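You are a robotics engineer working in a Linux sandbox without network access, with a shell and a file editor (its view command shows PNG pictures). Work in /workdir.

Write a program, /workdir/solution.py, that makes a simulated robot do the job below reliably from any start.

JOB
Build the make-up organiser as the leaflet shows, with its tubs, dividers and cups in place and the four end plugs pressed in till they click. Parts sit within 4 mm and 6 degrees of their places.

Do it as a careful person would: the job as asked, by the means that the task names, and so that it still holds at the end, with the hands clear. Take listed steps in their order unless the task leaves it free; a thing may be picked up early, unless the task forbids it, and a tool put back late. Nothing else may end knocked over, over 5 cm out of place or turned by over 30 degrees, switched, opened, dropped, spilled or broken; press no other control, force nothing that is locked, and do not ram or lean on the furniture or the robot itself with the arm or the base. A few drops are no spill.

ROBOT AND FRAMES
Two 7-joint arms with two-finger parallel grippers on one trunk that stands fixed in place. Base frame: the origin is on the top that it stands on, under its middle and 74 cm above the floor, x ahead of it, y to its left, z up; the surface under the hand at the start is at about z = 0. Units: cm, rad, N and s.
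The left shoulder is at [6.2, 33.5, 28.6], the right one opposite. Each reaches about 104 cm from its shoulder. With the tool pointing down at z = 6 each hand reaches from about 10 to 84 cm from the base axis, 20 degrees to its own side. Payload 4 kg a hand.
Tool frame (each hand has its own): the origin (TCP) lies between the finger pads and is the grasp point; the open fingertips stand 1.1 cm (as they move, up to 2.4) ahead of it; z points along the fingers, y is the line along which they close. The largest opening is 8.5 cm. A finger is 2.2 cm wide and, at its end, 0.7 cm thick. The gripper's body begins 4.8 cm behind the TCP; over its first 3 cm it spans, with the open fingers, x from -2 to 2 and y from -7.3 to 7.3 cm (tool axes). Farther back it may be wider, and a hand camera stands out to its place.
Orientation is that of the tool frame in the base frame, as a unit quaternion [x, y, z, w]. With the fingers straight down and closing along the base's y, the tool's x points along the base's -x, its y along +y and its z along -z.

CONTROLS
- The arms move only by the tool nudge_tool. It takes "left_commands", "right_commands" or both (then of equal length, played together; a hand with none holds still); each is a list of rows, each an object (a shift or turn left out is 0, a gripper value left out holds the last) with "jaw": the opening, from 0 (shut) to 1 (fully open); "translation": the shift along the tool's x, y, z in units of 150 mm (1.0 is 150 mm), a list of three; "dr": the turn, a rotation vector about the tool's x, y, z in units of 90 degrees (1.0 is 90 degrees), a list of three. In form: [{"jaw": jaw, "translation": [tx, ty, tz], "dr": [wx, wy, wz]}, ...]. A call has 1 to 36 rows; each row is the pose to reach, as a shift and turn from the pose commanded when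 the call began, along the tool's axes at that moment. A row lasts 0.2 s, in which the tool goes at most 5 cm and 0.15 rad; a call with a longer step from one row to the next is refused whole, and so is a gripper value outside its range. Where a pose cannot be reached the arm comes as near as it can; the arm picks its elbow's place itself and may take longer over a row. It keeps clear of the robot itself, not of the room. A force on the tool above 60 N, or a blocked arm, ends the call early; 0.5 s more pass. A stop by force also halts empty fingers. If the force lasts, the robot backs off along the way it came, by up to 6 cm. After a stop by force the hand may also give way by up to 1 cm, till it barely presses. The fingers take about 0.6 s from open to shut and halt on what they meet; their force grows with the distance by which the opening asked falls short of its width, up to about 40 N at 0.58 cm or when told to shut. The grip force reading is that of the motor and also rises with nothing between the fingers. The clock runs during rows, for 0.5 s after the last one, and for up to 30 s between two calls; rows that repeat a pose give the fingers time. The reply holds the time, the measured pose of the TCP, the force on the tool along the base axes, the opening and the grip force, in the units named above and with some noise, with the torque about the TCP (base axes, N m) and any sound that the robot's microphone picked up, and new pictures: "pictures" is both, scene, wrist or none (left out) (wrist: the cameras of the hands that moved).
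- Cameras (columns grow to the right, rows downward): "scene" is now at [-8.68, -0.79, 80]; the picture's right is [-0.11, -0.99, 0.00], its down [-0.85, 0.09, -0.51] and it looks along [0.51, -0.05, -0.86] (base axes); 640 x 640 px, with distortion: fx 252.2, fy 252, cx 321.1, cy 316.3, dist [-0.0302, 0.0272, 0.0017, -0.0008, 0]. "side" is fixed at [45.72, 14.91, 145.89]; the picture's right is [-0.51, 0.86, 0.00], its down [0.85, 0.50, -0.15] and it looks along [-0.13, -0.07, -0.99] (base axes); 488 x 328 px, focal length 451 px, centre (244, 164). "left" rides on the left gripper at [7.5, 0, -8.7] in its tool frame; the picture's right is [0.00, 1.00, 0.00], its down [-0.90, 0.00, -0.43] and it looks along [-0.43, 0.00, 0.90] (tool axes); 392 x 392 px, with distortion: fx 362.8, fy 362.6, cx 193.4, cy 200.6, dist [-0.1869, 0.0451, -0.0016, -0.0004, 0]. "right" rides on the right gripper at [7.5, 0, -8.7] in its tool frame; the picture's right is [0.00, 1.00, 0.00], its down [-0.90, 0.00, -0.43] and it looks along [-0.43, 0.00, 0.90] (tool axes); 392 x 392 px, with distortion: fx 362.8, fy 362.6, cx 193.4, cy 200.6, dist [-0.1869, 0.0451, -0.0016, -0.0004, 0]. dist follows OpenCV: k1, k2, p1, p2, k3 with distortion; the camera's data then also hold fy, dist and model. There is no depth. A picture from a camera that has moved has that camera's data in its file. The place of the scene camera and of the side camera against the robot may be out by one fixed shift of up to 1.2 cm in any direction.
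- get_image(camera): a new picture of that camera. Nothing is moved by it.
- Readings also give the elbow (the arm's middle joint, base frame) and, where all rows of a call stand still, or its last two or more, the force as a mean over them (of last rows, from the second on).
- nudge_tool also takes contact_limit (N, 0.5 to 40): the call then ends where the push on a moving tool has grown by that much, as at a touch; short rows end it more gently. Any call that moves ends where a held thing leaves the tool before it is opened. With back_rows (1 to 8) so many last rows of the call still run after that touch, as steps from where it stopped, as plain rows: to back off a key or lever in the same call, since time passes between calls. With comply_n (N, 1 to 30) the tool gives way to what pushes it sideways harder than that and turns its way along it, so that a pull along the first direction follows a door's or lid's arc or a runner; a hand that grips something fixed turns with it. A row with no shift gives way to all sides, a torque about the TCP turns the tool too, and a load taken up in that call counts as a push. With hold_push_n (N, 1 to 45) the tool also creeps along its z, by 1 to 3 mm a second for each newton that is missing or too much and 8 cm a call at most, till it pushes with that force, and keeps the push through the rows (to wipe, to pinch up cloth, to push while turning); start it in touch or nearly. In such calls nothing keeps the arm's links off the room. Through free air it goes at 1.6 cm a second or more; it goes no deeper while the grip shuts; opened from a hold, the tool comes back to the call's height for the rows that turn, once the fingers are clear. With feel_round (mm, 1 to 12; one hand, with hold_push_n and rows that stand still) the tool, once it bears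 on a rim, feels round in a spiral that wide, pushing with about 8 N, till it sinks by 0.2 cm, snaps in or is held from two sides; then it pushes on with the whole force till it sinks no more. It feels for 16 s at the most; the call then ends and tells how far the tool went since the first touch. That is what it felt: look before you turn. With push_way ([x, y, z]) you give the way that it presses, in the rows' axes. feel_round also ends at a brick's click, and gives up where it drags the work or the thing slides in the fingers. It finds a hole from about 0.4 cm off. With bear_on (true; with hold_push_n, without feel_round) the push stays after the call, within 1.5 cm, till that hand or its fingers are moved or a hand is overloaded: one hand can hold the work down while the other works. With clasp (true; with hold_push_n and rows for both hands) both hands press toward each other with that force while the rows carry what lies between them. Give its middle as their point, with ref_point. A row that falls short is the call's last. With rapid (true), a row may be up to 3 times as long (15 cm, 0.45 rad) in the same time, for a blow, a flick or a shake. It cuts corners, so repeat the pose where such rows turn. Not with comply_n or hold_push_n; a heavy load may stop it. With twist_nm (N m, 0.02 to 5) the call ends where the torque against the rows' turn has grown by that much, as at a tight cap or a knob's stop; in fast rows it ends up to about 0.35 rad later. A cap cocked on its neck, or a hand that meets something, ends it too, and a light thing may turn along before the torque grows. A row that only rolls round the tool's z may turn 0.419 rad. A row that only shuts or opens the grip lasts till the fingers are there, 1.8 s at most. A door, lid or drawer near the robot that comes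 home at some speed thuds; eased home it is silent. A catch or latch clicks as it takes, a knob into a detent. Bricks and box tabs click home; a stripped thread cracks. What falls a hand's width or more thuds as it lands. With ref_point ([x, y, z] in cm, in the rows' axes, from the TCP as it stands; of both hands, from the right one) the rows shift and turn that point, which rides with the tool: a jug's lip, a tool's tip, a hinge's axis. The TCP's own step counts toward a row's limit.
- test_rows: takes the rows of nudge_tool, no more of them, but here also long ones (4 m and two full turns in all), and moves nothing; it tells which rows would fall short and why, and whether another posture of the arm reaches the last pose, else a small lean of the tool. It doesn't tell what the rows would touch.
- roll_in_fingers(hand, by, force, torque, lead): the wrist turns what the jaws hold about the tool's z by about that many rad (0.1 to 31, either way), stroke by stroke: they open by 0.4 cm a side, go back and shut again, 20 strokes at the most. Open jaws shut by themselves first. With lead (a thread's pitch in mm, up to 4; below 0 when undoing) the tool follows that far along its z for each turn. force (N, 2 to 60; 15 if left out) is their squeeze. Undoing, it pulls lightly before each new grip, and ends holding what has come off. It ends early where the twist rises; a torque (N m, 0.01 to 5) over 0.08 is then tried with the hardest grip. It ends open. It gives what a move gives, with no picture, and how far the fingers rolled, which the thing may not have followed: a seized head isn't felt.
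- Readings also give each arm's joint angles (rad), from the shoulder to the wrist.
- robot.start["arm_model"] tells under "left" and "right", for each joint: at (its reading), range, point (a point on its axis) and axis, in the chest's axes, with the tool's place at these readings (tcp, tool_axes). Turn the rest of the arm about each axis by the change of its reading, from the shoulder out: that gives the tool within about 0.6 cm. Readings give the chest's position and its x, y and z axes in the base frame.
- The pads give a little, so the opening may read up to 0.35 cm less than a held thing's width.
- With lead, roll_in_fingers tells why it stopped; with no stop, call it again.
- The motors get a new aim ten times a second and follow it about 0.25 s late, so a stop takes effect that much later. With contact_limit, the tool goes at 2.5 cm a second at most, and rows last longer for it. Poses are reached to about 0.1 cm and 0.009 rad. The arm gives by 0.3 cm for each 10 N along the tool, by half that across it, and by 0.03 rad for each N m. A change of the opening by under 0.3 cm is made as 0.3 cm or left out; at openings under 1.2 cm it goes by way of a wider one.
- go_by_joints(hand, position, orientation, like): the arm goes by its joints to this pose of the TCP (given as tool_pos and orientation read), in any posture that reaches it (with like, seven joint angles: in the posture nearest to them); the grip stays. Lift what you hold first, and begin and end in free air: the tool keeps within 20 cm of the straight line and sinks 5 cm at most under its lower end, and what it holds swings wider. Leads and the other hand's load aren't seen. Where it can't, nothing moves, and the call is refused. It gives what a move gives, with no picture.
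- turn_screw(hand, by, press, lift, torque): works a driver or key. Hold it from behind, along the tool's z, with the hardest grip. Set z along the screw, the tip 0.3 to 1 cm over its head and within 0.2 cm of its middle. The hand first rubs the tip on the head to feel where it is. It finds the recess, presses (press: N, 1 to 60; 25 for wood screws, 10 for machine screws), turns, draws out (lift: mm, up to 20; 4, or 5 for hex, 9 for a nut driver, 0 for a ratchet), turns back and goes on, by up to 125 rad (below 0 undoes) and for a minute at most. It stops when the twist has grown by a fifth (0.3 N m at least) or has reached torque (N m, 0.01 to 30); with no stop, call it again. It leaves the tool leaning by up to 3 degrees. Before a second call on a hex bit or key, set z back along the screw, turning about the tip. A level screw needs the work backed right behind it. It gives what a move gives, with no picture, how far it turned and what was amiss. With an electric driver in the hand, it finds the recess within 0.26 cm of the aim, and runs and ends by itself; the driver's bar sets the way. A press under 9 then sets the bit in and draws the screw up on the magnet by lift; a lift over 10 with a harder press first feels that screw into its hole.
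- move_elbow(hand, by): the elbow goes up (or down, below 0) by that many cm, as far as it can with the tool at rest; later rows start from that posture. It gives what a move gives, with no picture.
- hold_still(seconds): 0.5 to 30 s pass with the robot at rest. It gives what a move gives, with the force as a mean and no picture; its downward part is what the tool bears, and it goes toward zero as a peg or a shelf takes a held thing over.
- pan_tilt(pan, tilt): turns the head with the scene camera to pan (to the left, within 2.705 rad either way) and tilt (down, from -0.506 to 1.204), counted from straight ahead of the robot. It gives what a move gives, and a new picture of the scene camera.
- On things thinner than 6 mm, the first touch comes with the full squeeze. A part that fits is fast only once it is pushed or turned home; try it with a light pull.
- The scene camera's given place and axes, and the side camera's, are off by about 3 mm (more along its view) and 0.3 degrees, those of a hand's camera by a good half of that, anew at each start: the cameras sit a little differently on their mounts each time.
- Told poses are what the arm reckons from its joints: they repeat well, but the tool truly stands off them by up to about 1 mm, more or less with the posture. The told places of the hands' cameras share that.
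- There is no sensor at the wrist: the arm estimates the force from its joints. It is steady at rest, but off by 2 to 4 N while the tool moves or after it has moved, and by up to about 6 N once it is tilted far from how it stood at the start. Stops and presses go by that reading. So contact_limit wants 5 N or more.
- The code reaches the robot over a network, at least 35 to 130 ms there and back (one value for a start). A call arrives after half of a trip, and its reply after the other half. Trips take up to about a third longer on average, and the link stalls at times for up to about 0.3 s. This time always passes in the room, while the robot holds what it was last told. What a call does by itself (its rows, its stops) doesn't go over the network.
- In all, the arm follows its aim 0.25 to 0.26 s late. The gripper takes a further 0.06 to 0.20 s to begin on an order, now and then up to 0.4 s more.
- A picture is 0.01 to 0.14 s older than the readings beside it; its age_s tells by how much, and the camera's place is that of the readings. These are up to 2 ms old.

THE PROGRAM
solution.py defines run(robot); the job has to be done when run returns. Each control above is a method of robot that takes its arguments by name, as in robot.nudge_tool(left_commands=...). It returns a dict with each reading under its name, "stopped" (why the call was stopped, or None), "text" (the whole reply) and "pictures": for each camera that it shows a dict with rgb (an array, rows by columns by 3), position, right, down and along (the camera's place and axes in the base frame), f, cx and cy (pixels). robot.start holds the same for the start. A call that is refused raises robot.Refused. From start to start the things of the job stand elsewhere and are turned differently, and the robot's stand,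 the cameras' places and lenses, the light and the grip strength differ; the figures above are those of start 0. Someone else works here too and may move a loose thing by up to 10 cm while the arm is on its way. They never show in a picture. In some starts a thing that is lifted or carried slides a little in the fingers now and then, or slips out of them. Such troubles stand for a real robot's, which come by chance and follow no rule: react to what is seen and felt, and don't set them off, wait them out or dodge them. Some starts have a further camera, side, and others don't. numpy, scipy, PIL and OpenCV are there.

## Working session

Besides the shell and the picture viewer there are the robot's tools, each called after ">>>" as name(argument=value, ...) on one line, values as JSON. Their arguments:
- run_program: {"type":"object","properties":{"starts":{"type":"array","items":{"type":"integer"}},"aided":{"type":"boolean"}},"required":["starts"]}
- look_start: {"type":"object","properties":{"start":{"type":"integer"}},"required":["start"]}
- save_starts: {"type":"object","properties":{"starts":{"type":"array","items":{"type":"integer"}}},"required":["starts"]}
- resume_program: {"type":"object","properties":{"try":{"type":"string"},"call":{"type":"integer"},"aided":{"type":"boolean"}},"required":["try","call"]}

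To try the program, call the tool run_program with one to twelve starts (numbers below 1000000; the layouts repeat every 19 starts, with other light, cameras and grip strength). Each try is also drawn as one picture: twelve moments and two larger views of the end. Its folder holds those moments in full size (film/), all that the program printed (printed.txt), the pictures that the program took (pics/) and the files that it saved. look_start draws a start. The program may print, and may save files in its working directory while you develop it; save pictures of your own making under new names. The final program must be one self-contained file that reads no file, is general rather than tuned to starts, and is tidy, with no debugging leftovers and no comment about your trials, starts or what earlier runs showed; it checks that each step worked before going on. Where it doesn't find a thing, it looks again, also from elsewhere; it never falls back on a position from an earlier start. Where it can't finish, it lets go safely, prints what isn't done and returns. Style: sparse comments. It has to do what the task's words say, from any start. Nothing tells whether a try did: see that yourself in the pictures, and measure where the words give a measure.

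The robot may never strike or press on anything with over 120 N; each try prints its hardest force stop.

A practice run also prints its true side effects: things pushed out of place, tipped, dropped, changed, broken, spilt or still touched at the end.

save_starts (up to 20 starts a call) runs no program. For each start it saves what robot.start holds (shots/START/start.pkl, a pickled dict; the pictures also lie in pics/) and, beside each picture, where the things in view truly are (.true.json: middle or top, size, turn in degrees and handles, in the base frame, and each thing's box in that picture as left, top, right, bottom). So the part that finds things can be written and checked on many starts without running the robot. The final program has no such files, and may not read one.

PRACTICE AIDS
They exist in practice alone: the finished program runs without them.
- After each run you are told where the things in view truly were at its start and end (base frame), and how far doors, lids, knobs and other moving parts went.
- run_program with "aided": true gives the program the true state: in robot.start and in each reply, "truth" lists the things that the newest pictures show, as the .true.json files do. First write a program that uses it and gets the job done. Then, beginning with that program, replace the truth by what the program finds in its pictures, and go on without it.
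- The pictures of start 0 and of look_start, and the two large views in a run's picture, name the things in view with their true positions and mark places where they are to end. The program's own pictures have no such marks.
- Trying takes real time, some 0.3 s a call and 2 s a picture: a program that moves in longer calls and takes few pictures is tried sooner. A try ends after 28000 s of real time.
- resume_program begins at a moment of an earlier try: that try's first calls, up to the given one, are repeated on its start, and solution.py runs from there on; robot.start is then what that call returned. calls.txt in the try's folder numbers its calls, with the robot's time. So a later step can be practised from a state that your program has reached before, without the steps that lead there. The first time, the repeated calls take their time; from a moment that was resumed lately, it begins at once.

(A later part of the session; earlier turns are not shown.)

```bash
cd /workdir && cat src/b_vision.py src/c_motion.py
```

```text
# ---------------------------------------------------------------- pictures

MOUNT = pose((7.5, 0, -8.73), (0, -25.5 * DEG, 0)) @ spin(np.pi / 2)
WOOD, TRAY = np.array([0.15, 0.25]), np.array([0.01, 0.04])


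class Camera:
    """What is learnt about a hand's camera: its true seat on the hand and its colour cast."""

    def __init__(self):
        self.mount = MOUNT
        self.cast = np.zeros(2)

    def seat_by_fingers(self, view):
        fingers, tip = Shape(), fingertip(view.gap)
        for s in SIGNS:
            y = s * view.gap / 2
            fingers.line((-0.8, y, tip), (0.8, y, tip), 0.13)
            fingers.line((-1.1, y, tip - 0.4), (-1.1, y, tip - 3.3), 0.24)
            fingers.line((1.1, y + s * 0.645, tip - 0.45), (1.1, y + s * 0.645, tip - 1), 0.14)
            fingers.line((1.1, y + s * 0.15, tip - 0.37), (1.1, y + s * 0.5, tip - 0.37), 0.04)
        found, _ = fit(fingers, view.tool, [view], (0.45, 0.45, 0.45, 0.002, 0.002, 0.002), (0, 1, 2),
                       frame=view.tool @ MOUNT, cover=None)
        return inverse(found) @ view.tool @ self.mount

    def calibrate(self, views):
        seats = [self.seat_by_fingers(view) for view in views]
        self.mount = pose(np.median([seat[:3, 3] for seat in seats], 0)) @ pose(turn=turn_of(MOUNT))
        chroma = np.vstack([view.chroma()[:240:4, ::4].reshape(-1, 2) for view in views])
        counts = cv2.GaussianBlur(np.histogram2d(*chroma.T, 120, [(-0.4, 0.8)] * 2)[0], None, 1.5)
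        pairs = counts * np.roll(counts, np.rint(100 * (WOOD - TRAY)).astype(int), (0, 1))
        self.cast = (np.array(np.unravel_index(pairs.argmax(), pairs.shape)) - 39.5) / 100 - WOOD


class View:
    """One picture of a hand's camera."""

    def __init__(self, reply, hand, camera):
        self.data = data = reply["pictures"][hand]
        self.camera, self.gap = camera, reply[hand + "_finger_gap"]
        axes = np.array([data["right"], data["down"], data["along"]]).T
        self.tool = pose(reply[hand + "_tool_pos"], Rotation.from_matrix(axes @ MOUNT[:3, :3].T).as_rotvec())
        self.rgb = data["rgb"].astype(np.float32)
        self.hand = make_hand(self.gap)
        self.grain = self._edge_directions()
        self._paints = None
        self.clear = np.zeros(self.rgb.shape[:2], np.float32)
        self.clear[2:-2, 2:-2] = 1
        for hull in self.hand.hulls[:-1]:
            self.fill(self.clear, apply(self.tool, hull), 0)
        self.clear = cv2.erode(self.clear, np.ones((9, 9)))

    @property
    def eye(self):
        return (self.tool @ self.camera.mount)[:3, 3]

    def project(self, points):
        local = apply(inverse(self.tool @ self.camera.mount), points)
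        depth = np.maximum(local[..., 2], 0.1)
        x, y = np.clip(local[..., 0] / depth, -1, 1), np.clip(local[..., 1] / depth, -1, 1)
        k1, k2, p1, p2, _ = self.data.get("dist", (0,) * 5)
        r2 = x * x + y * y
        radial = 1 + k1 * r2 + k2 * r2 * r2
        u = self.data["f"] * (x * radial + 2 * p1 * x * y + p2 * (r2 + 2 * x * x))
        v = self.data.get("fy", self.data["f"]) * (y * radial + p1 * (r2 + 2 * y * y) + 2 * p2 * x * y)
        return np.stack([u + self.data["cx"], v + self.data["cy"]], -1)

    def fill(self, image, hull, value):
        cv2.fillConvexPoly(image, cv2.convexHull(np.rint(self.project(hull)).astype(np.int32)), value)

    def shows(self, points, cover):
        """Which points lie in the picture, hidden neither by the hand nor by the (shape, pose) pairs of cover."""
        pixels = self.project(points)
        seen = ((pixels > 4) & (pixels < np.array(self.rgb.shape[1::-1]) - 5)).all(1)
        for shape, T in [] if cover is None else [(self.hand, self.tool), *cover]:
            back = inverse(T)
            seen[seen] = ~shape.hides(apply(back, points[seen]), apply(back, self.eye), 0.06)
        return seen

    def _edge_directions(self):
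        """Per pixel, twice the angle of the edge's normal as a complex number; 1 long at a clear edge."""
        soft = cv2.GaussianBlur(16 * np.sqrt(self.rgb), None, 0.8)
        slope = (cv2.Sobel(soft, -1, 1, 0) + 1j * cv2.Sobel(soft, -1, 0, 1)) / 8
        field = (slope ** 2).sum(2) / ((abs(slope) ** 2).sum(2) + 16)
        return cv2.GaussianBlur(field.real, None, 0.8) + 1j * cv2.GaussianBlur(field.imag, None, 0.8)

    def chroma(self):
        return -np.diff(np.log(cv2.GaussianBlur(self.rgb, None, 0.8) + 8))

    def paint(self, name):
        """Per pixel, how much it looks like that material."""
        if self._paints is None:
            red, yellow = np.moveaxis(self.chroma() - self.camera.cast, 2, 0)
            light = cv2.GaussianBlur(self.rgb.mean(2), None, 0.8)
            bright = np.percentile(light, 85)
            around = cv2.morphologyEx(light, cv2.MORPH_OPEN, cv2.getStructuringElement(cv2.MORPH_ELLIPSE, (27, 27)))
            gold = ramp(yellow - red, 0.15, 0.23) * ramp(light / bright, 0.15, 0.3)
            glare = ramp(light - around, 20, 45) * ramp(light / bright, 1.05, 1.15) * ramp(red, 0.1, 0.05)
            paints = {"gold": np.maximum(gold, glare),
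                      "pink": ramp(red - 0.7 * yellow, 0.07, 0.15) * ramp(yellow, -0.2, -0.1),
                      "black": ramp(light / bright, 0.72, 0.56) * ramp(np.hypot(red - 0.02, yellow - 0.02), 0.2, 0.14),
                      "wood": ramp(yellow, 0.15, 0.2) * (1 - gold)}
            self._paints = {key: value.astype(np.float32) for key, value in paints.items()}
        return self._paints[name]

    def nearest_edges(self, pixels, normals, reach):
        """Offset along each normal to the best edge within reach (px), and that edge's clearness."""
        steps = np.arange(-np.ceil(reach) - 1, np.ceil(reach) + 1.1, 0.5)
        profile = 0
        for aside in (-1, 0, 1):
            at = pixels[:, None] + steps[:, None] * normals[:, None] + aside * (normals[:, ::-1] * (1, -1))[:, None]
            profile = profile + cv2.remap(self.rgb, at.astype(np.float32), None, cv2.INTER_CUBIC,
                                          borderMode=cv2.BORDER_REPLICATE) / 3
        slope = np.linalg.norm(profile[:, 2:] - profile[:, :-2], axis=2)
        before, here, after = slope[:, :-2], slope[:, 1:-1], slope[:, 2:]
        steps = steps[2:-2]
        merit = ((here >= before) & (here > after)) * np.minimum(here, 25) ** 0.7 * np.exp(-1.4 * (steps / reach) ** 2)
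        best = np.arange(len(pixels)), merit.argmax(1)
        between = (before - after)[best] / np.minimum((before - 2 * here + after)[best], -1e-9)
        return steps[best[1]] + 0.25 * np.clip(between, -1, 1), (merit[best] > 0) * ramp(here[best], 2, 12)


def sample(image, pixels):
    column = np.clip(np.rint(pixels[..., 0]).astype(int), 0, image.shape[1] - 1)
    return image[np.clip(np.rint(pixels[..., 1]).astype(int), 0, image.shape[0] - 1), column]


def outline(shape, T, view, cover, frame):
    """The visible edge points of a shape: their pixels, normals and how the pixels move with the pose."""
    eye = apply(inverse(T), view.eye)
    points, tangents = shape.edges(eye)
    free = ~shape.hides(points, eye, -0.02)
    points, tangents = apply(T, points[free]), tangents[free] @ T[:3, :3].T
    pixels = view.project(points)
    along = view.project(points + 0.01 * tangents) - pixels
    length = np.linalg.norm(along, axis=1)
    keep = view.shows(points, cover) & (length > 0.02)
    points, pixels = points[keep], pixels[keep]
    normals = along[keep, ::-1] * (1, -1) / length[keep, None]
    moves = [points + 1e-3 * axis for axis in frame[:3, :3].T]
    moves += [points + 1e-3 * np.cross(axis, points - frame[:3, 3]) for axis in frame[:3, :3].T]
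    return pixels, normals, np.moveaxis(view.project(np.array(moves)) - pixels, 0, 2) / 1e-3


def inward(shape, T, view, pixels, normals):
    """Per edge point, the side of its normal on which the shape lies; 0 away from the silhouette."""
    mask = np.zeros(view.rgb.shape[:2], np.uint8)
    for hull in shape.hulls:
        view.fill(mask, apply(T, hull), 1)
    return sample(mask, pixels + 2.5 * normals).astype(int) - sample(mask, pixels - 2.5 * normals)


def grid_search(shape, T, outlines, spread, axes):
    """The change of pose along the given axes that lays edges on edges and the silhouette round its colour."""
    axes, ranges = list(axes), []
    for axis in axes:
        speed = max(np.percentile(np.linalg.norm(slopes[..., axis], axis=1), 80) for _, (_, _, slopes) in outlines)
        n = int(np.clip(spread[axis] * speed / 1.7, 1, 11 if len(axes) > 2 else 24))
        ranges.append(np.linspace(-spread[axis], spread[axis], 2 * n + 1))
    trials = np.array(list(product(*ranges)), np.float32)
    merit = 0
    thin = 1 + sum(len(pixels) for _, (pixels, _, _) in outlines) // 260
    for view, parts in outlines:
        pixels, normals, slopes = (part[::thin] for part in parts)
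        moved = pixels.astype(np.float32) + np.tensordot(trials, slopes[..., axes].astype(np.float32), (1, 2))
        merit = merit + (sample(view.grain, moved) @ (normals[:, 0] - 1j * normals[:, 1]) ** 2).real
        if shape.paint:
            side = inward(shape, T, view, pixels, normals)
            moved, step, paint = moved[:, side != 0], (1.5 * side[:, None] * normals)[side != 0], view.paint(shape.paint)
            merit = merit + (sample(paint, moved + step) - sample(paint, moved - step)).sum(1)
    change = np.zeros(6)
    change[axes] = trials[np.argmax(merit * (1 - 0.04 * ((trials / spread[axes]) ** 2).sum(1)))]
    return change


def fit(shape, guess, views, spread, search=(), frame=None, cover=()):
    """Fits a shape's edges to the pictures; returns its pose and the share of edges that were found.

    spread is the doubt in the guess: three shifts and three turns along the axes of frame."""
    spread = np.array(spread, float)
    frame = pose(apply(guess, shape.middle)) if frame is None else frame

    def changed(change):
        return frame @ pose(change[:3], change[3:]) @ inverse(frame) @ guess

    def outlines(change):
        found = [(view, outline(shape, changed(change), view, cover, frame)) for view in views]
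        return [(view, parts) for view, parts in found if len(parts[0]) >= 8]

    change = np.zeros(6)
    if search and outlines(change):
        change = grid_search(shape, guess, outlines(change), spread, search)
    for reach in (3, 2, 1.5, 1.5):
        rows, misses, weights = [], [], []
        for view, (pixels, normals, slopes) in outlines(change):
            miss, clearness = view.nearest_edges(pixels, normals, reach)
            rows.append(np.einsum("ni,nik->nk", normals, slopes))
            misses.append(miss)
            weights.append(clearness * min(2, 80 / len(miss)))
        if not rows:
            return guess, 0.0
        rows, misses, weights = np.vstack(rows), np.concatenate(misses), np.concatenate(weights)
        step = np.zeros(6)
        for _ in range(5):
            weighted = rows.T * weights / (1 + ((misses - rows @ step) / (0.3 * reach)) ** 2)
            step = np.linalg.solve(weighted @ rows + np.diag(spread ** -2), weighted @ misses - change / spread ** 2)
        change += step
    agreement = [(sample(view.grain, pixels) * (normals[:, 0] - 1j * normals[:, 1]) ** 2).real
                 for view, (pixels, normals, _) in outlines(change)]
    return changed(change), np.concatenate(agreement).mean() if agreement else 0.0


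def painted(shape, T, views, cover=()):
    """The share of a shape's picture that has its colour."""
    points = apply(T, shape.middle + 0.75 * (shape.points - shape.middle))
    values = [value for view in views
              for value in sample(view.paint(shape.paint), view.project(points[view.shows(points, cover)]))]
    return np.mean(values) if values else 0.0


# ---------------------------------------------------------------- finding things

CELL = 0.2
TRAY_HALF, TRAY_FLOOR, TRAY_RIM = (15.1, 16.0), 0.5, 0.9
FOUND, SURE, CLEAR = 0.22, 0.5, 0.62


class Plan:
    """A patch of the table as a raster, rows along y and columns along x."""

    def __init__(self, low, high):
        self.low = np.array(low, float)
        self.x, self.y = np.meshgrid(np.arange(low[0], high[0], CELL), np.arange(low[1], high[1], CELL))

    def cells(self, points):
        return (np.asarray(points)[..., :2] - self.low) / CELL

    def stamp(self, points):
        """The cells under the convex hull of the points."""
        mask = np.zeros(self.x.shape, np.uint8)
        cv2.fillConvexPoly(mask, cv2.convexHull(np.rint(self.cells(points) * 16).astype(np.int32)), 1, shift=4)
        return mask

    def paint(self, views, name, z, cover=()):
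        """The mean of the pictures' paint on the level z, where cover doesn't hide it; that level comes out sharp."""
        points = np.dstack([self.x, self.y, np.full_like(self.x, z)])
        hulls = [apply(T, hull) for shape, T in cover for hull in shape.hulls]
        total, weight = 0, 0.05
        for view in views:
            clear = view.clear.copy()
            for hull in hulls:
                if hull[:, 2].max() > z:
                    view.fill(clear, hull, 0)
            pixels = view.project(points).astype(np.float32)
            seen = cv2.remap(clear, pixels, None, cv2.INTER_LINEAR)
            total, weight = total + seen * cv2.remap(view.paint(name), pixels, None, cv2.INTER_LINEAR), weight + seen
        return (total / weight).astype(np.float32)


def disc(radius):
    size = 2 * int(round(radius / CELL)) + 1
    return cv2.getStructuringElement(cv2.MORPH_ELLIPSE, (size, size))


def foot(kind, T):
    """The height of a part's lowest point."""
    return apply(T, np.vstack([SHAPES[kind].corners, SHAPES[kind].points]))[:, 2].min()


def resting(kind, turn):
    """The pose of a part so turned, lying on z = 0 with its middle over the origin."""
    T = pose(turn=turn)
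    middle = apply(T, SHAPES[kind].middle)
    return pose((-middle[0], -middle[1], -foot(kind, T))) @ T


UPRIGHT, ON_STEM, ON_SIDE, ON_HEAD = ((0, angle * DEG, 0) for angle in (0, 68, 90, 180))
# how a part can rest: its turn, the level where it shows best, the step of headings, how many look alike from afar
RESTS = {"base": [(UPRIGHT, 0.8, 5, 1)],
         "grooved shelf": [(UPRIGHT, 2.6, 5, 1)],
         "ringed shelf": [(UPRIGHT, 2.6, 5, 1)],
         "tub": [(UPRIGHT, 3.0, 6, 1)],
         "cup": [(UPRIGHT, 4.5, 180, 1), (ON_SIDE, 2.5, 12, 4), (ON_HEAD, 4.5, 180, 1)],
         "divider": [(UPRIGHT, 4.2, 3, 1), (ON_SIDE, 0.3, 5, 1)],
         "post": [(UPRIGHT, (4, 6.5, 8.2), 180, 1), (ON_SIDE, 0.8, 6, 1)],
         "plug": [(UPRIGHT, 2.3, 180, 1), (ON_STEM, 1.3, 180, 12), (ON_SIDE, 1.3, 180, 12), (ON_HEAD, 1.2, 180, 1)]}


def sightings(kind, rest, views, plan, floor, allowed, cover, count):
    """Rough poses on the floor at which a blot of the part's colour has the part's outline."""
    turn, level, step, alike = rest
    shape, T = SHAPES[kind], resting(kind, turn)
    paint = np.mean([plan.paint(views, shape.paint, floor + z, cover) for z in np.atleast_1d(level)], 0) * allowed
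    reach = np.linalg.norm(apply(T, shape.corners)[:, :2], axis=1).max() + 1.6
    half = np.ceil(reach / CELL) * CELL
    small = Plan((-half, -half), (half + CELL / 2, half + CELL / 2))
    best, heading = np.full(paint.shape, -1, np.float32), np.zeros(paint.shape)
    for angle in np.arange(0, 180, step) * DEG:
        inside = small.stamp(apply(spin(angle) @ T, shape.corners))
        around = cv2.dilate(inside, disc(1.2)) - cv2.dilate(inside, disc(0.4))
        merit = cv2.filter2D(paint, -1, inside / inside.sum() - around / around.sum(), borderType=cv2.BORDER_CONSTANT)
        heading[merit > best] = angle
        best = np.maximum(best, merit)
    for _ in range(count):
        cell = np.unravel_index(best.argmax(), best.shape)
        if best[cell] < 0.2:
            return
        x, y = plan.x[cell], plan.y[cell]
        yield [pose((x, y, floor), (0, 0, heading[cell] + 2 * np.pi * i / alike)) @ T for i in range(alike)]
        best[np.hypot(plan.x - x, plan.y - y) < 0.6 * reach] = 0


def facing(views, shape, T, count=4):
    """The views that show most of a part."""
    corners = apply(T, shape.points[::4])
    shown = [(view.shows(corners, ()).mean() - 0.002 * np.linalg.norm(view.eye - T[:3, 3]), i)
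             for i, view in enumerate(views)]
    return [views[i] for share, i in sorted(shown, reverse=True)[:count] if share > 0.25]


def holder(kind, T):
    """The tray's stand round the foot of an upright post or divider, as a list of (shape, pose)."""
    return [(HOLDERS[kind], T)] if kind in HOLDERS and T[2, 2] > 0.9 and T[2, 3] < TRAY_RIM else []


def doubt(kind, T, shift):
    """The spread and the search axes for fitting a part that rests on something."""
    height, rocking = (0.25, 0.03) if "shelf" in kind else (0.03, 0.004)
    if kind in ROUND and abs(T[2, 2]) > 0.9:
        return (shift, shift, height, rocking, rocking, 1e-4), (0, 1)
    return (shift, shift, height, rocking, rocking, shift * (0.3 if kind in ("plug", "cup") else 0.1)), (0, 1, 5)


def settled(kind, T):
    """The same pose, a round part rolled so that its y is level."""
    if kind not in ROUND:
        return T
    return pose(T[:3, 3], (0, 0, np.arctan2(T[1, 2], T[0, 2]))) @ lean(np.arccos(np.clip(T[2, 2], -1, 1)))


def settle(kind, guess, views, cover, shift, askew=False):
    """Refines a rough pose, with askew also in height and lean; returns it with a score from edges and colour."""
    shape = SHAPES[kind]
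    cover = [(other, T) for other, T in cover if distance(T, guess) < 25]
    T, _ = fit(shape, guess, views, *doubt(kind, guess, shift), cover=cover + holder(kind, guess))
    cover += holder(kind, T)
    for axes in ((2, 3, 4), (0, 1, 5), (2, 3, 4)) * askew:
        T, _ = fit(shape, T, views, (0.5, 0.5, 0.9, 0.16, 0.16, 0.08), axes, cover=cover)
    T, support = fit(shape, T, views, *doubt(kind, T, 0.25), cover=cover)
    return T, support * min(1, painted(shape, T, views, cover) / 0.7)


def find_outline(wood, plan, bands, allowed, span):
    """The pose at which the weighted bands, each a list of (xs, ys) rectangles, cover the most wood."""
    small, best = Plan((-26, -26), (26.1, 26.1)), (-np.inf, None)
    for angle in np.arange(-span, span + 1) * DEG:
        kernel = 0
        for weight, rectangles in bands:
            band = np.max([small.stamp(apply(spin(angle), list(product(xs, ys, [0])))) for xs, ys in rectangles], 0)
            kernel = kernel + band / band.sum() * weight
        merit = cv2.filter2D(wood, -1, kernel, borderType=cv2.BORDER_CONSTANT) * allowed
        cell = np.unravel_index(merit.argmax(), merit.shape)
        if merit[cell] > best[0]:
            best = merit[cell], pose((plan.x[cell], plan.y[cell], 0), (0, 0, angle))
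    return best[1]


def find_leaflet(wood, plan):
    """The pose of the middle of the leaflet's foot: a long edge with wood before it and beside it."""
    bands = [(0.7, [((-1.4, -0.2), (-20, 20))]), (0.3, [((0.2, 1.6), (s * 22, s * 24)) for s in SIGNS]),
             (-1, [((0.2, 1.6), (-20, 20))])]
    return find_outline(wood, plan, bands, (abs(plan.x - 52) < 16) & (abs(plan.y) < 25), 8)


def find_tray(wood, plan, side):
    def frame(a, b):
        x, y = TRAY_HALF
        return [band for s in SIGNS for band in (((s * (x + a), s * (x + b)), (-y, y)), ((-x, x), (s * (y + a), s * (y + b))))]

    return find_outline(wood, plan, [(1, frame(0.1, 0.9)), (-1, frame(-0.9, -0.1))], side * plan.y > 5, 25)


# ---------------------------------------------------------------- moving the arms

SHOULDER = np.array([6, 33, 28.58])
UPPER_ARM, FOREARM, HAND_LENGTH = 42.08, 31.43, 30.95
OPEN = 8.5
TALL = 150
MARGINS = (0.25, 0.7, 1.4, 2.6)


class Trouble(Exception):
    """A step went wrong in a way that calls for a fresh look and another try."""


def pointing(at, heading, tilt=0.0):
    """A tool pose with the fingers down; a positive tilt leans the wrist to the camera's side."""
    return pose(at, (0, 0, heading)) @ lean(-tilt) @ DOWN


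def joint_angles(tools, side):
    """The joints for an array of tool poses, with the elbow straight above the line from shoulder to wrist."""
    mirror = np.diag([1, side, 1, 1])
    tools = mirror @ np.asarray(tools) @ mirror
    wrist = tools[:, :3, 3] - HAND_LENGTH * tools[:, :3, 2] - SHOULDER
    span = np.linalg.norm(wrist, axis=1)
    azimuth = np.arctan2(wrist[:, 1], wrist[:, 0])
    elbow = np.arccos(np.clip((span ** 2 - UPPER_ARM ** 2 - FOREARM ** 2) / (2 * UPPER_ARM * FOREARM), -1, 1))
    upper = np.arccos(wrist[:, 2] / span) - np.arctan2(FOREARM * np.sin(elbow), UPPER_ARM + FOREARM * np.cos(elbow))
    forearm = Rotation.from_euler("ZY", np.c_[azimuth, upper + elbow]).as_matrix()
    W = forearm.transpose(0, 2, 1) @ tools[:, :3, :3] * (-1, -1, 1)
    return np.c_[-azimuth, upper, 0 * span, elbow, np.arctan2(W[:, 1, 2], W[:, 0, 2]),
                 np.arccos(np.clip(W[:, 2, 2], -1, 1)), np.arctan2(W[:, 2, 1], -W[:, 2, 0])]


def joint_room(tools, side):
    """How far (rad) the tightest joint is from its working range; below 0 the pose is out of reach."""
    q = joint_angles(tools, side)
    return np.min([1.5 - abs(q[:, 0]), q[:, 3] - 0.3, 2.49 - q[:, 3], 1.9 - abs(q[:, 4]), q[:, 5] - 0.3,
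                   2.0 - q[:, 5], 2.85 - abs(q[:, 6])], 0)


def box_points(low, high, pitch):
    """Points on a box's faces."""
    axes = [np.linspace(a, b, int(np.ceil((b - a) / pitch)) + 1) for a, b in zip(low, high)]
    points = np.stack(np.meshgrid(*axes), -1).reshape(-1, 3)
    return points[((points == low) | (points == high)).any(1)]


def hand_points(gap):
    """Points on the outside of fingers, palm, camera and wrist, in the tool's frame."""
    boxes = [(box, 0.75 if box[5] > 0.8 else 1.3) for box in np.array(make_hand(gap).boxes)]
    boxes += [(np.array(box), 2) for box in ((4, -3, -12.5, 10.8, 3, -7.5), (-6, -3.5, -12, -2, 3.5, -7),
                                             (-4, -4, -17, 4, 4, -8.5), (0, -5.7, -17, 8.8, 5.7, -13.5))]
    boxes.append((np.array((-4.5, -4.5, -35, 4.5, 4.5, -17)), 3))
    return np.vstack([box_points(box[:3], box[3:], pitch) for box, pitch in boxes])


class Terrain:
    """The height of whatever stands in the way, widened by each of the margins."""

    def __init__(self, plan, height):
        self.plan = plan
        self.levels = [cv2.dilate(height.astype(np.float32), disc(margin)) + 0.5 * margin for margin in MARGINS]

    def lift(self, tools, points):
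        """For each margin and tool pose, how far it has to rise for the points to be clear."""
        tools = np.asarray(tools, np.float32)
        points = points.astype(np.float32) @ tools[:, :3, :3].transpose(0, 2, 1) + tools[:, None, :3, 3]
        cells = self.plan.cells(points)
        return np.array([(sample(level, cells) - points[..., 2]).max(1) for level in self.levels])


def between(A, B, step=4.0, turn=0.12, extra_turns=0):
    """Poses from A to B that start and end gently, turning about the vertical the short way or a longer one."""
    heading = (heading_of(B) - heading_of(A) + np.pi) % (2 * np.pi) - np.pi + 2 * np.pi * extra_turns
    rest = turn_of(inverse(A) @ spin(-heading) @ B)
    n = int(np.ceil(1.3 * max(distance(A, B) / step, (abs(heading) + np.linalg.norm(rest)) / turn, 0.1)))
    speed = np.minimum(1, (0.5 + np.minimum(np.arange(n), np.arange(n)[::-1])) / (0.2 * n))
    path = []
    for share in np.cumsum(speed) / speed.sum():
        T = spin(share * heading) @ A @ pose(turn=share * rest)
        T[:3, 3] = A[:3, 3] + share * (B[:3, 3] - A[:3, 3])
        path.append(T)
    return path


def arch(across, terrain, points, floor, low):
    """The poses raised over the floor and over what lies under them, closely if low."""
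    z = np.array([T[2, 3] for T in across])
    lifts = terrain.lift(across, points)[:3 if low else 4] + 0.3
    lift = np.where(lifts < TALL / 2, lifts, -np.inf).max(0)
    lift[lifts[0] >= TALL / 2] = TALL
    need = z + np.maximum(lift, [floor - apply(T, points)[:, 2].min() for T in across])
    need = np.maximum(need, min(z[0], z[-1]) if low else z)
    need[[0, -1]] = np.maximum(need, z)[[0, -1]]
    rows = np.arange(len(z))
    if not low:
        need = np.minimum(np.maximum.accumulate(need), np.maximum.accumulate(need[::-1])[::-1])
    need = (need - (3 if low else 2) * np.maximum(abs(rows - rows[:, None]) - 1, 0)).max(1)
    return [raised(T, by) for T, by in zip(across, need - z)]


def route(A, B, side, terrain, points, carrying):
    """A way up from A, across and down to B that keeps the points clear; None if there is none.

    What is carried goes low and slowly, so that it would not fall far."""
    def leg(start, end):
        ways = [between(start, end, step, extra_turns=extra) for extra in (0, 1, -1)]
        return max(ways, key=lambda way: min(room, joint_room(way, side).min()))

    floor, step = (3.3, 2) if carrying else (10.5, 4)
    room = min(0, *joint_room([A, B], side)) - 0.02
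    hub = pointing((38, 20 * side, max(A[2, 3], B[2, 3])), np.pi)
    for stops, higher in product(([A, B], [A, hub, B]), (0, 6, 14)):
        across = [A] + [T for start, end in zip(stops, stops[1:]) for T in leg(start, end)]
        across = arch(across, terrain, points, floor + higher, carrying)
        if max(T[2, 3] for T in across) < 50 and joint_room(across, side).min() > room:
            return between(A, across[0], 3) + across[1:] + between(across[-1], B, 0.75 * step)
    return None


class Arm:
    def __init__(self, robot, name, side):
        self.robot, self.name, self.side = robot, name, side
        self.camera = Camera()
        self.load, self.grip, self.origin, self.clicked = None, None, None, False
        self.home = pointing((28, 42 * side, 37), np.pi)
        self.read(robot.start)
        self.aim = self.at

    def read(self, reply):
        self.reply = reply
        self.at = pose(reply[self.name + "_tool_pos"], Rotation.from_quat(reply[self.name + "_orientation"]).as_rotvec())
        self.gap = reply[self.name + "_finger_gap"]
        self.clicked |= any(sound in str(reply.get("heard")) for sound in ("snap", "click"))

    def points(self, gap=None):
        """Points on the hand and on what it holds, in the tool's frame."""
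        points = hand_points(self.gap if gap is None else gap)
        if self.load:
            return np.vstack([points, apply(self.grip, np.vstack([self.load.shape.points, self.load.shape.corners]))])
        return points

    def call(self, path, gap=None, **options):
        """Plays one call's worth of poses; tells whether it ran to its end."""
        steps = [inverse(self.aim) @ T for T in path]
        rows = [{"translation": (step[:3, 3] / 15).round(6).tolist(),
                 "dr": (turn_of(step) / (np.pi / 2)).round(6).tolist()} for step in steps]
        if gap is not None:
            rows[0]["jaw"] = float(np.clip(gap / OPEN, 0, 1))
        self.read(self.robot.nudge_tool(**{self.name + "_commands": rows}, **options))
        stopped = self.reply["stopped"]
        self.aim = path[-1] if not stopped and distance(self.at, path[-1]) < 0.4 else self.at
        if self.load and "left the" in (stopped or ""):
            self.load = None
            raise Trouble("the part slipped out of the fingers")
        return not stopped

    def follow(self, path, gap=None, look=False, **options):
        """Plays a path of any length; with look, takes a picture at its end."""
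        path = list(path) + [path[-1]] * 2 * look
        while path:
            n = 1
            while n < min(len(path), 36) and np.linalg.norm(turn_of(inverse(self.aim) @ path[n])) < 2.9:
                n += 1
            part, path = path[:n], path[n:]
            if not self.call(part, gap, **options, **({"pictures": "wrist"} if look and not path else {})):
                return False
        return True

    def go(self, path, gap=None, look=False):
        """Follows a path that ought to be free."""
        if not self.follow(path, gap, look):
            raise Trouble(f"the {self.name} arm was stopped: {self.reply['stopped']}")
        return View(self.reply, self.name, self.camera) if look else None

    def move(self, target, gap=None, look=False, step=3.0):
        return self.go(between(self.aim, target, step), gap, look)

    def feel(self, target, step, limit):
        """Goes straight toward the target till a touch; tells whether it got there untouched."""
        return self.follow(between(self.aim, target, step, 0.05), contact_limit=limit)

    def push(self, force, rows=5, **options):
        """Bears straight down with that force."""
        self.call([self.aim] * rows, hold_push_n=force, push_way=(-self.aim[2, :3]).tolist(), **options)
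        self.aim = self.at

    def jaws(self, gap):
        self.call([self.aim] * 3, gap)

    def unwind(self, target):
        """Takes the plain posture at the target, by the joints."""
        like = joint_angles([target], self.side)[0].tolist()
        self.read(self.robot.go_by_joints(hand=self.name, position=target[:3, 3].tolist(), like=like,
                                          orientation=Rotation.from_matrix(target[:3, :3]).as_quat().tolist()))
        self.aim = self.at
```

```bash
cd /workdir && cat src/d_scene.py devtail.py
```

```text
# ---------------------------------------------------------------- what stands where

STOCK = {"ringed shelf": 1, "base": 1, "grooved shelf": 1, "tub": 2, "cup": 2, "divider": 2, "post": 8, "plug": 4}
FLOORS = {"base": 0.8, "grooved shelf": 1.8, "ringed shelf": 1.8}
LEAFLET_HALF_WIDTH, LEAFLET_HEIGHT, LEAFLET_SLOPE = 22, 28, 2.4
STAND_HEIGHT = 2.1


class Part:
    def __init__(self, kind, T, score=1.0):
        self.kind, self.shape, self.pose, self.score = kind, SHAPES[kind], T, score

    @property
    def middle(self):
        return apply(self.pose, self.shape.middle)

    @property
    def corners(self):
        return apply(self.pose, self.shape.corners)

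    def encloses(self, point):
        return (abs(apply(inverse(self.pose), point) - self.shape.middle) < np.ptp(self.shape.corners, axis=0) / 2 + 0.5).all()


class Scene:
    def __init__(self):
        self.plan = Plan((-4, -84), (84, 84))
        self.loose, self.built = [], []
        self.leaflet = pose((45, 0, 0))
        self.left, self.right, self.far = 62, -58, 64
        self.ground, self.trays, self.bare = (np.zeros(self.plan.x.shape, np.float32) for _ in range(3))

    @property
    def parts(self):
        return self.built + self.loose

    @property
    def top(self):
        """The base or the last shelf that was put on."""
        return [part for part in self.built if part.kind in FLOORS][-1]

    def cover(self, but=None):
        return [(part.shape, part.pose) for part in self.parts if part is not but]

    def missing(self, kind):
        return STOCK[kind] - sum(part.kind == kind for part in self.parts)

    def behind_leaflet(self):
        """Per cell, how far it lies behind the leaflet's foot; below 0 where the leaflet isn't."""
        local = apply(inverse(self.leaflet), np.dstack([self.plan.x, self.plan.y, 0 * self.plan.x]))
        return np.where(abs(local[..., 1]) < LEAFLET_HALF_WIDTH, local[..., 0], -1)

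    def learn_room(self, views):
        wood = self.plan.paint(views, "wood", TRAY_FLOOR)
        self.leaflet = find_leaflet(wood, self.plan)
        for side in SIGNS:
            corners = [(a * TRAY_HALF[0], b * TRAY_HALF[1], 0) for a, b in product(SIGNS, SIGNS)]
            self.trays += self.plan.stamp(apply(find_tray(wood, self.plan, side), corners))
        self.ground = np.where(cv2.erode(self.trays, disc(0.6)), TRAY_FLOOR, TRAY_RIM * self.trays)
        self.bare = (cv2.blur(wood, (5, 5)) > 0.6) & (self.trays == 0) & (self.behind_leaflet() < 0)

    def grounded(self, kind, T):
        """The pose lowered or raised on to the tray or the table under it."""
        on_tray = sample(self.trays, self.plan.cells(apply(T, SHAPES[kind].middle)))
        return raised(T, TRAY_FLOOR * (0.5 if "shelf" in kind else on_tray) - foot(kind, T))

    def examine(self, kind, guess, views, shift=0.9, askew=False, but=None):
        T, score = settle(kind, guess, facing(views, SHAPES[kind], guess), self.cover(but), shift, askew)
        return Part(kind, settled(kind, T), score)

    def candidates(self, kind, rest, views, platform, count):
        """Fits of a part that rests in that way on the platform, or else on the table or a tray."""
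        if platform:
            plan = Plan(platform.middle[:2] - 16, platform.middle[:2] + 16)
            floor, allowed = platform.pose[2, 3] + FLOORS[platform.kind], cv2.dilate(plan.stamp(platform.corners), disc(2))
        else:
            plan, floor, allowed = self.plan, TRAY_FLOOR / 2, self.behind_leaflet() < 0
        for guesses in sightings(kind, rest, views, plan, floor, allowed, self.cover(), count):
            fits = [self.examine(kind, T if platform else self.grounded(kind, T), views) for T in guesses]
            yield max(fits, key=lambda part: part.score)

    def is_new(self, part):
        return self.missing(part.kind) and not any(other.encloses(part.middle) for other in self.parts
                                                   if other.shape.paint == part.shape.paint)

    def discover(self, views, platform=None):
        """Adds the missing parts that the views clearly show; returns the doubtful sightings."""
        doubtful = []
        for tipped, paint in product((False, True), ("black", "pink", "gold")):
            kinds = [kind for kind in STOCK if SHAPES[kind].paint == paint and self.missing(kind)]
            count = sum(map(self.missing, kinds)) + 2
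            found = [part for kind in kinds for rest in RESTS[kind][:None if tipped else 1]
                     for part in self.candidates(kind, rest, views, platform, count)]
            for part in sorted(found, key=lambda part: -part.score):
                if tipped and FOUND < part.score < CLEAR and self.is_new(part):
                    leaning = self.examine(part.kind, part.pose, views, 0.4, askew=True)
                    part = leaning if leaning.score > part.score + 0.08 else part
                if part.score > (SURE if tipped else CLEAR) and self.is_new(part):
                    (self.built if part.kind == "base" else self.loose).append(part)
                elif tipped and part.score > FOUND:
                    doubtful.append(part)
        return [part for part in doubtful if self.is_new(part)]

    def recheck(self, views):
        """Forgets the loose parts that are no longer seen where they were."""
        for part in list(self.loose):
            seen = self.examine(part.kind, part.pose, views, 0.4, but=part)
            part.pose = seen.pose
            if seen.score < 0.45:
                self.loose.remove(part)

    def measure_stack(self, views, support, shift, guess=None, cover=()):
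        """Fits the part that is built on, with its posts, and takes the fit over if it is good; returns its score."""
        guess = support.pose if guess is None else guess
        shape, cover = Shape(), list(cover)
        for part in self.built:
            place = inverse(support.pose) @ part.pose
            if part is support or (part.kind == "post" and place[2, 3] > 0):
                shape.include(part.shape, place[:3, 3])
            else:
                cover.append((part.shape, guess @ place))
        guess = raised(guess, -self.built[0].pose[2, 3])
        T, score = fit(shape, guess, views, (shift, shift, 0.02, 0.001, 0.001, shift / 15), (0, 1, 5), cover=cover)
        if score > SURE:
            change = pose(T[:3, 3], (0, 0, heading_of(T))) @ inverse(support.pose)
            for part in self.built:
                part.pose = change @ part.pose
        return score

    def find_stack(self, views):
        top = self.top
        found = sightings(top.kind, RESTS[top.kind][0], views, self.plan, top.pose[2, 3], self.behind_leaflet() < 0, (), 3)
        for guess, in chain([[top.pose]], found):
            guess = guess @ spin(np.pi * (guess[:3, 0] @ top.pose[:3, 0] < 0))
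            if self.measure_stack(facing(views, top.shape, guess), top, 0.9, guess) > SURE:
                return
        raise Trouble("the organiser is not to be seen")

    def take(self, part):
        """Notes that a loose part is lifted: its stand stays behind, or else a bare patch."""
        self.loose.remove(part)
        stands = holder(part.kind, part.pose)
        for shape, T in stands:
            self.ground = np.maximum(self.ground, self.plan.stamp(apply(T, shape.corners)) * STAND_HEIGHT)
        if part.kind not in (*HOLDERS, "plug") and foot(part.kind, part.pose) < TRAY_RIM:
            self.bare |= self.plan.stamp(part.corners) > 0

    def free_spots(self, radius, count=4):
        """Places on the table or a tray with nothing within the radius, the roomiest first."""
        plan = self.plan
        level = cv2.morphologyEx(self.ground, cv2.MORPH_GRADIENT, disc(CELL)) == 0
        busy = np.max([plan.stamp(part.corners) for part in self.parts], 0)
        room = CELL * cv2.distanceTransform((self.bare & level & (busy == 0)).astype(np.uint8), cv2.DIST_L2, 5)
        merit = np.minimum(CELL * cv2.distanceTransform(1 - busy, cv2.DIST_L2, 5), 12) + np.minimum(room, radius + 3)
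        merit = (room > radius) * (merit + 30 - 0.2 * np.hypot(plan.x - 34, 0.6 * plan.y)) * (plan.x > 15) * (abs(plan.y) < 55)
        for _ in range(count):
            cell = np.unravel_index(merit.argmax(), merit.shape)
            if merit[cell] > 0:
                yield pose((plan.x[cell], plan.y[cell], self.ground[cell]))
            merit[np.hypot(plan.x - plan.x[cell], plan.y - plan.y[cell]) < 10] = 0

    def terrain(self, other_arm, but=None):
        """What an arm has to keep clear of while the other one is at home."""
        plan = self.plan
        height = np.maximum(self.ground, np.minimum(LEAFLET_SLOPE * self.behind_leaflet(), LEAFLET_HEIGHT))
        solids = self.cover(but) + [stand for part in self.loose for stand in holder(part.kind, part.pose)]
        for shape, T in solids:
            for hull in shape.hulls:
                hull = apply(T, hull)
                height = np.maximum(height, plan.stamp(hull) * np.float32(hull[:, 2].max()))
        for side in SIGNS:
            height[np.hypot(plan.x - SHOULDER[0], plan.y - side * SHOULDER[1]) < 5.5] = 36
        other = np.vstack([apply(other_arm.home, other_arm.points()), SHOULDER * (1, other_arm.side, 1)])
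        height[plan.stamp(other) > 0] = TALL
        height[(plan.x < 2) | (plan.x > self.far) | (plan.y < self.right) | (plan.y > self.left)] = TALL
        return Terrain(plan, height)

    def set_bounds(self):
        """Walls may stand close by, so the arms keep near the area in which things were seen."""
        corners = np.vstack([part.corners for part in self.parts])
        self.left, self.right = max(60, corners[:, 1].max() + 10), min(-55, corners[:, 1].min() - 10)
        self.far = max(self.leaflet[0, 3] + 17, corners[:, 0].max() + 5)


# ================================================================ dev only
import pickle, time, base64, zlib, traceback, sys, io
np.set_printoptions(precision=2, suppress=True, linewidth=200)
class Dev:
    calls = 0; views = 0; log = open('log.txt', 'w'); t0 = time.time(); robot = None
def say(*a):
    _print(*a, file=Dev.log, flush=True)
class Spy:
    def __init__(s, robot): s._r = robot; s.start = robot.start; s.Refused = robot.Refused
    def __getattr__(s, name):
        def f(**kw):
            Dev.calls += 1
            try: r = getattr(s._r, name)(**kw)
            except s._r.Refused as e:
                say('  #%d %s REFUSED %s' % (Dev.calls, name, e)); raise
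            if name == 'get_image': return r
            h = kw.get('hand') or ('left' if 'left_commands' in kw else 'right')
            opts = {k: v for k, v in kw.items() if not k.endswith('commands') and k not in ('push_way', 'pictures', 'hand', 'position', 'orientation', 'like')}
            extra = {k: v for k, v in r.items() if not k.startswith('stopped in') and not k.startswith(('left', 'right', 'chest', 'head')) and k not in ('t', 'text', 'pictures', 'truth') and v}
            say('  #%d %.0f/%.0fs %s %s n%d %s at %s F %s gap %.2f %s' % (Dev.calls, r['t'], time.time() - Dev.t0, name[:5], h[0], len(kw.get(h + '_commands', [])), opts or '', np.array(r[h + '_tool_pos']), np.array(r[h + '_ft_force']).round(0), r[h + '_finger_gap'], extra or ''))
            Dev.last = r
            return r
        return f
_view_init = View.__init__
def _vi(self, reply, hand, camera, *a):
    _view_init(self, reply, hand, camera, *a); self.n = Dev.calls
    p = dict(reply['pictures'][hand])
    pickle.dump((p, {k: v for k, v in reply.items() if k != 'pictures'}, hand, camera.mount, camera.cast), open('x%03d.pkl' % Dev.calls, 'wb'))
View.__init__ = _vi
_fit = fit
Dev.fits = []
def fit(shape, guess, views, spread, search=(), frame=None, cover=()):
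    T, s = _fit(shape, guess, views, spread, search, frame, cover)
    who = sys._getframe(1).f_code.co_name
    if who not in ('settle', 'seat_by_fingers') and (who != 'check_grip' or spread[2] < .1):
        F = pose(apply(guess, shape.middle)) if frame is None else frame
        D = inverse(F) @ T @ inverse(guess) @ F
        say('    fit%d %s v%s d %s r %s s %.2f at %s' % (len(Dev.fits), who, [v.n for v in views], D[:3, 3], (turn_of(D) / DEG).round(1), s, T[:3, 3]))
        Dev.fits.append(([v.n for v in views], dict(shape.__dict__), guess, T, [(dict(c.__dict__), U) for c, U in cover or []]))
    return T, s
def _note(self, *a):
    say('   ', *a)
Builder.note = _note
class Pick(pickle.Pickler):
    def persistent_id(s, o):
        if isinstance(o, Spy): return 'robot'
        if isinstance(o, type) and o.__name__ in globals() and globals()[o.__name__] is o and o.__name__ != 'Rotation': return 'class ' + o.__name__
        if isinstance(o, Shape):
            for k in SHAPES:
                if SHAPES[k] is o: return 'shape ' + k
        if isinstance(o, dict) and 'pictures' in o: return 'reply'
class Unpick(pickle.Unpickler):
    def persistent_load(s, i):
        return Dev.robot if i == 'robot' else Dev.robot.start if i == 'reply' else globals()[i[6:]] if i.startswith('class') else SHAPES[i[6:]]
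def save_state(b):
    f = io.BytesIO(); Pick(f).dump(b); open('state%03d.bin' % Dev.calls, 'wb').write(zlib.compress(f.getvalue()))
_advance = Builder.advance
def _ad(self, seats):
    save_state(self); say('== %s after call %d' % (seats[0].kind, Dev.calls)); return _advance(self, seats)
Builder.advance = _ad
_recover = Builder.recover
def _re(self):
    save_state(self); say('== recover after call %d' % Dev.calls); return _recover(self)
Builder.recover = _re
def tl(T): return round(np.sign(-T[2, 0]) * np.arccos(-T[2, 2] * .99999) / DEG)
def ps(p): return '%s%d%s%s' % (p.kind[:3], 100 * p.score, p.middle.round(1), '' if p.pose[2, 2] > .999 else '/%.0f' % (np.arccos(max(-1, p.pose[2, 2])) / DEG))
_pick = Builder.pick
def _pi(self, arm, part, G, w):
    say('   job', arm.name, ps(part), 'tilt', tl(part.pose @ G), 'in part', tl(G)); return _pick(self, arm, part, G, w)
Builder.pick = _pi
_discover = Scene.discover
def _di(self, views, platform=None):
    old = list(self.parts); r = _discover(self, views, platform); new = [p for p in self.parts if p not in old]
    say('   found v%s-%s on %s:' % (views[0].n if views else '', views[-1].n if views else '', platform and platform.kind), ' '.join(map(ps, new)) if len(new) < 9 else len(new), 'DOUBT', ' '.join(map(ps, r[:4])), 'MISSING', [k for k in STOCK if self.missing(k)]); return r
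Scene.discover = _di
_print = print
def print(*a, **k):
    if k: return _print(*a, **k)
    say('!!', *a); _print('#%d' % Dev.calls, *a)
def resume(b):
    if not hasattr(b, 'fine'): pass
    b.build(); b.recover(); print('built', len(b.scene.built))
_run = run
def run(robot):
    Dev.robot = Spy(robot); Dev.t0 = time.time()
    try:
        if RESUME:
            Dev.calls = RESUME[0]
            b = Unpick(io.BytesIO(zlib.decompress(base64.b64decode(RESUME[1])))).load()
            for a in b.arms: a.read(Dev.robot.start)
            (globals().get('experiment') or resume)(b)
        else:
            _run(Dev.robot)
    except Exception:
        say(traceback.format_exc()); _print(traceback.format_exc()[-200:])
    pickle.dump(Dev.fits, open('fits.pkl', 'wb'))
    print('calls', Dev.calls, 'real %.0f s' % (time.time() - Dev.t0))
```

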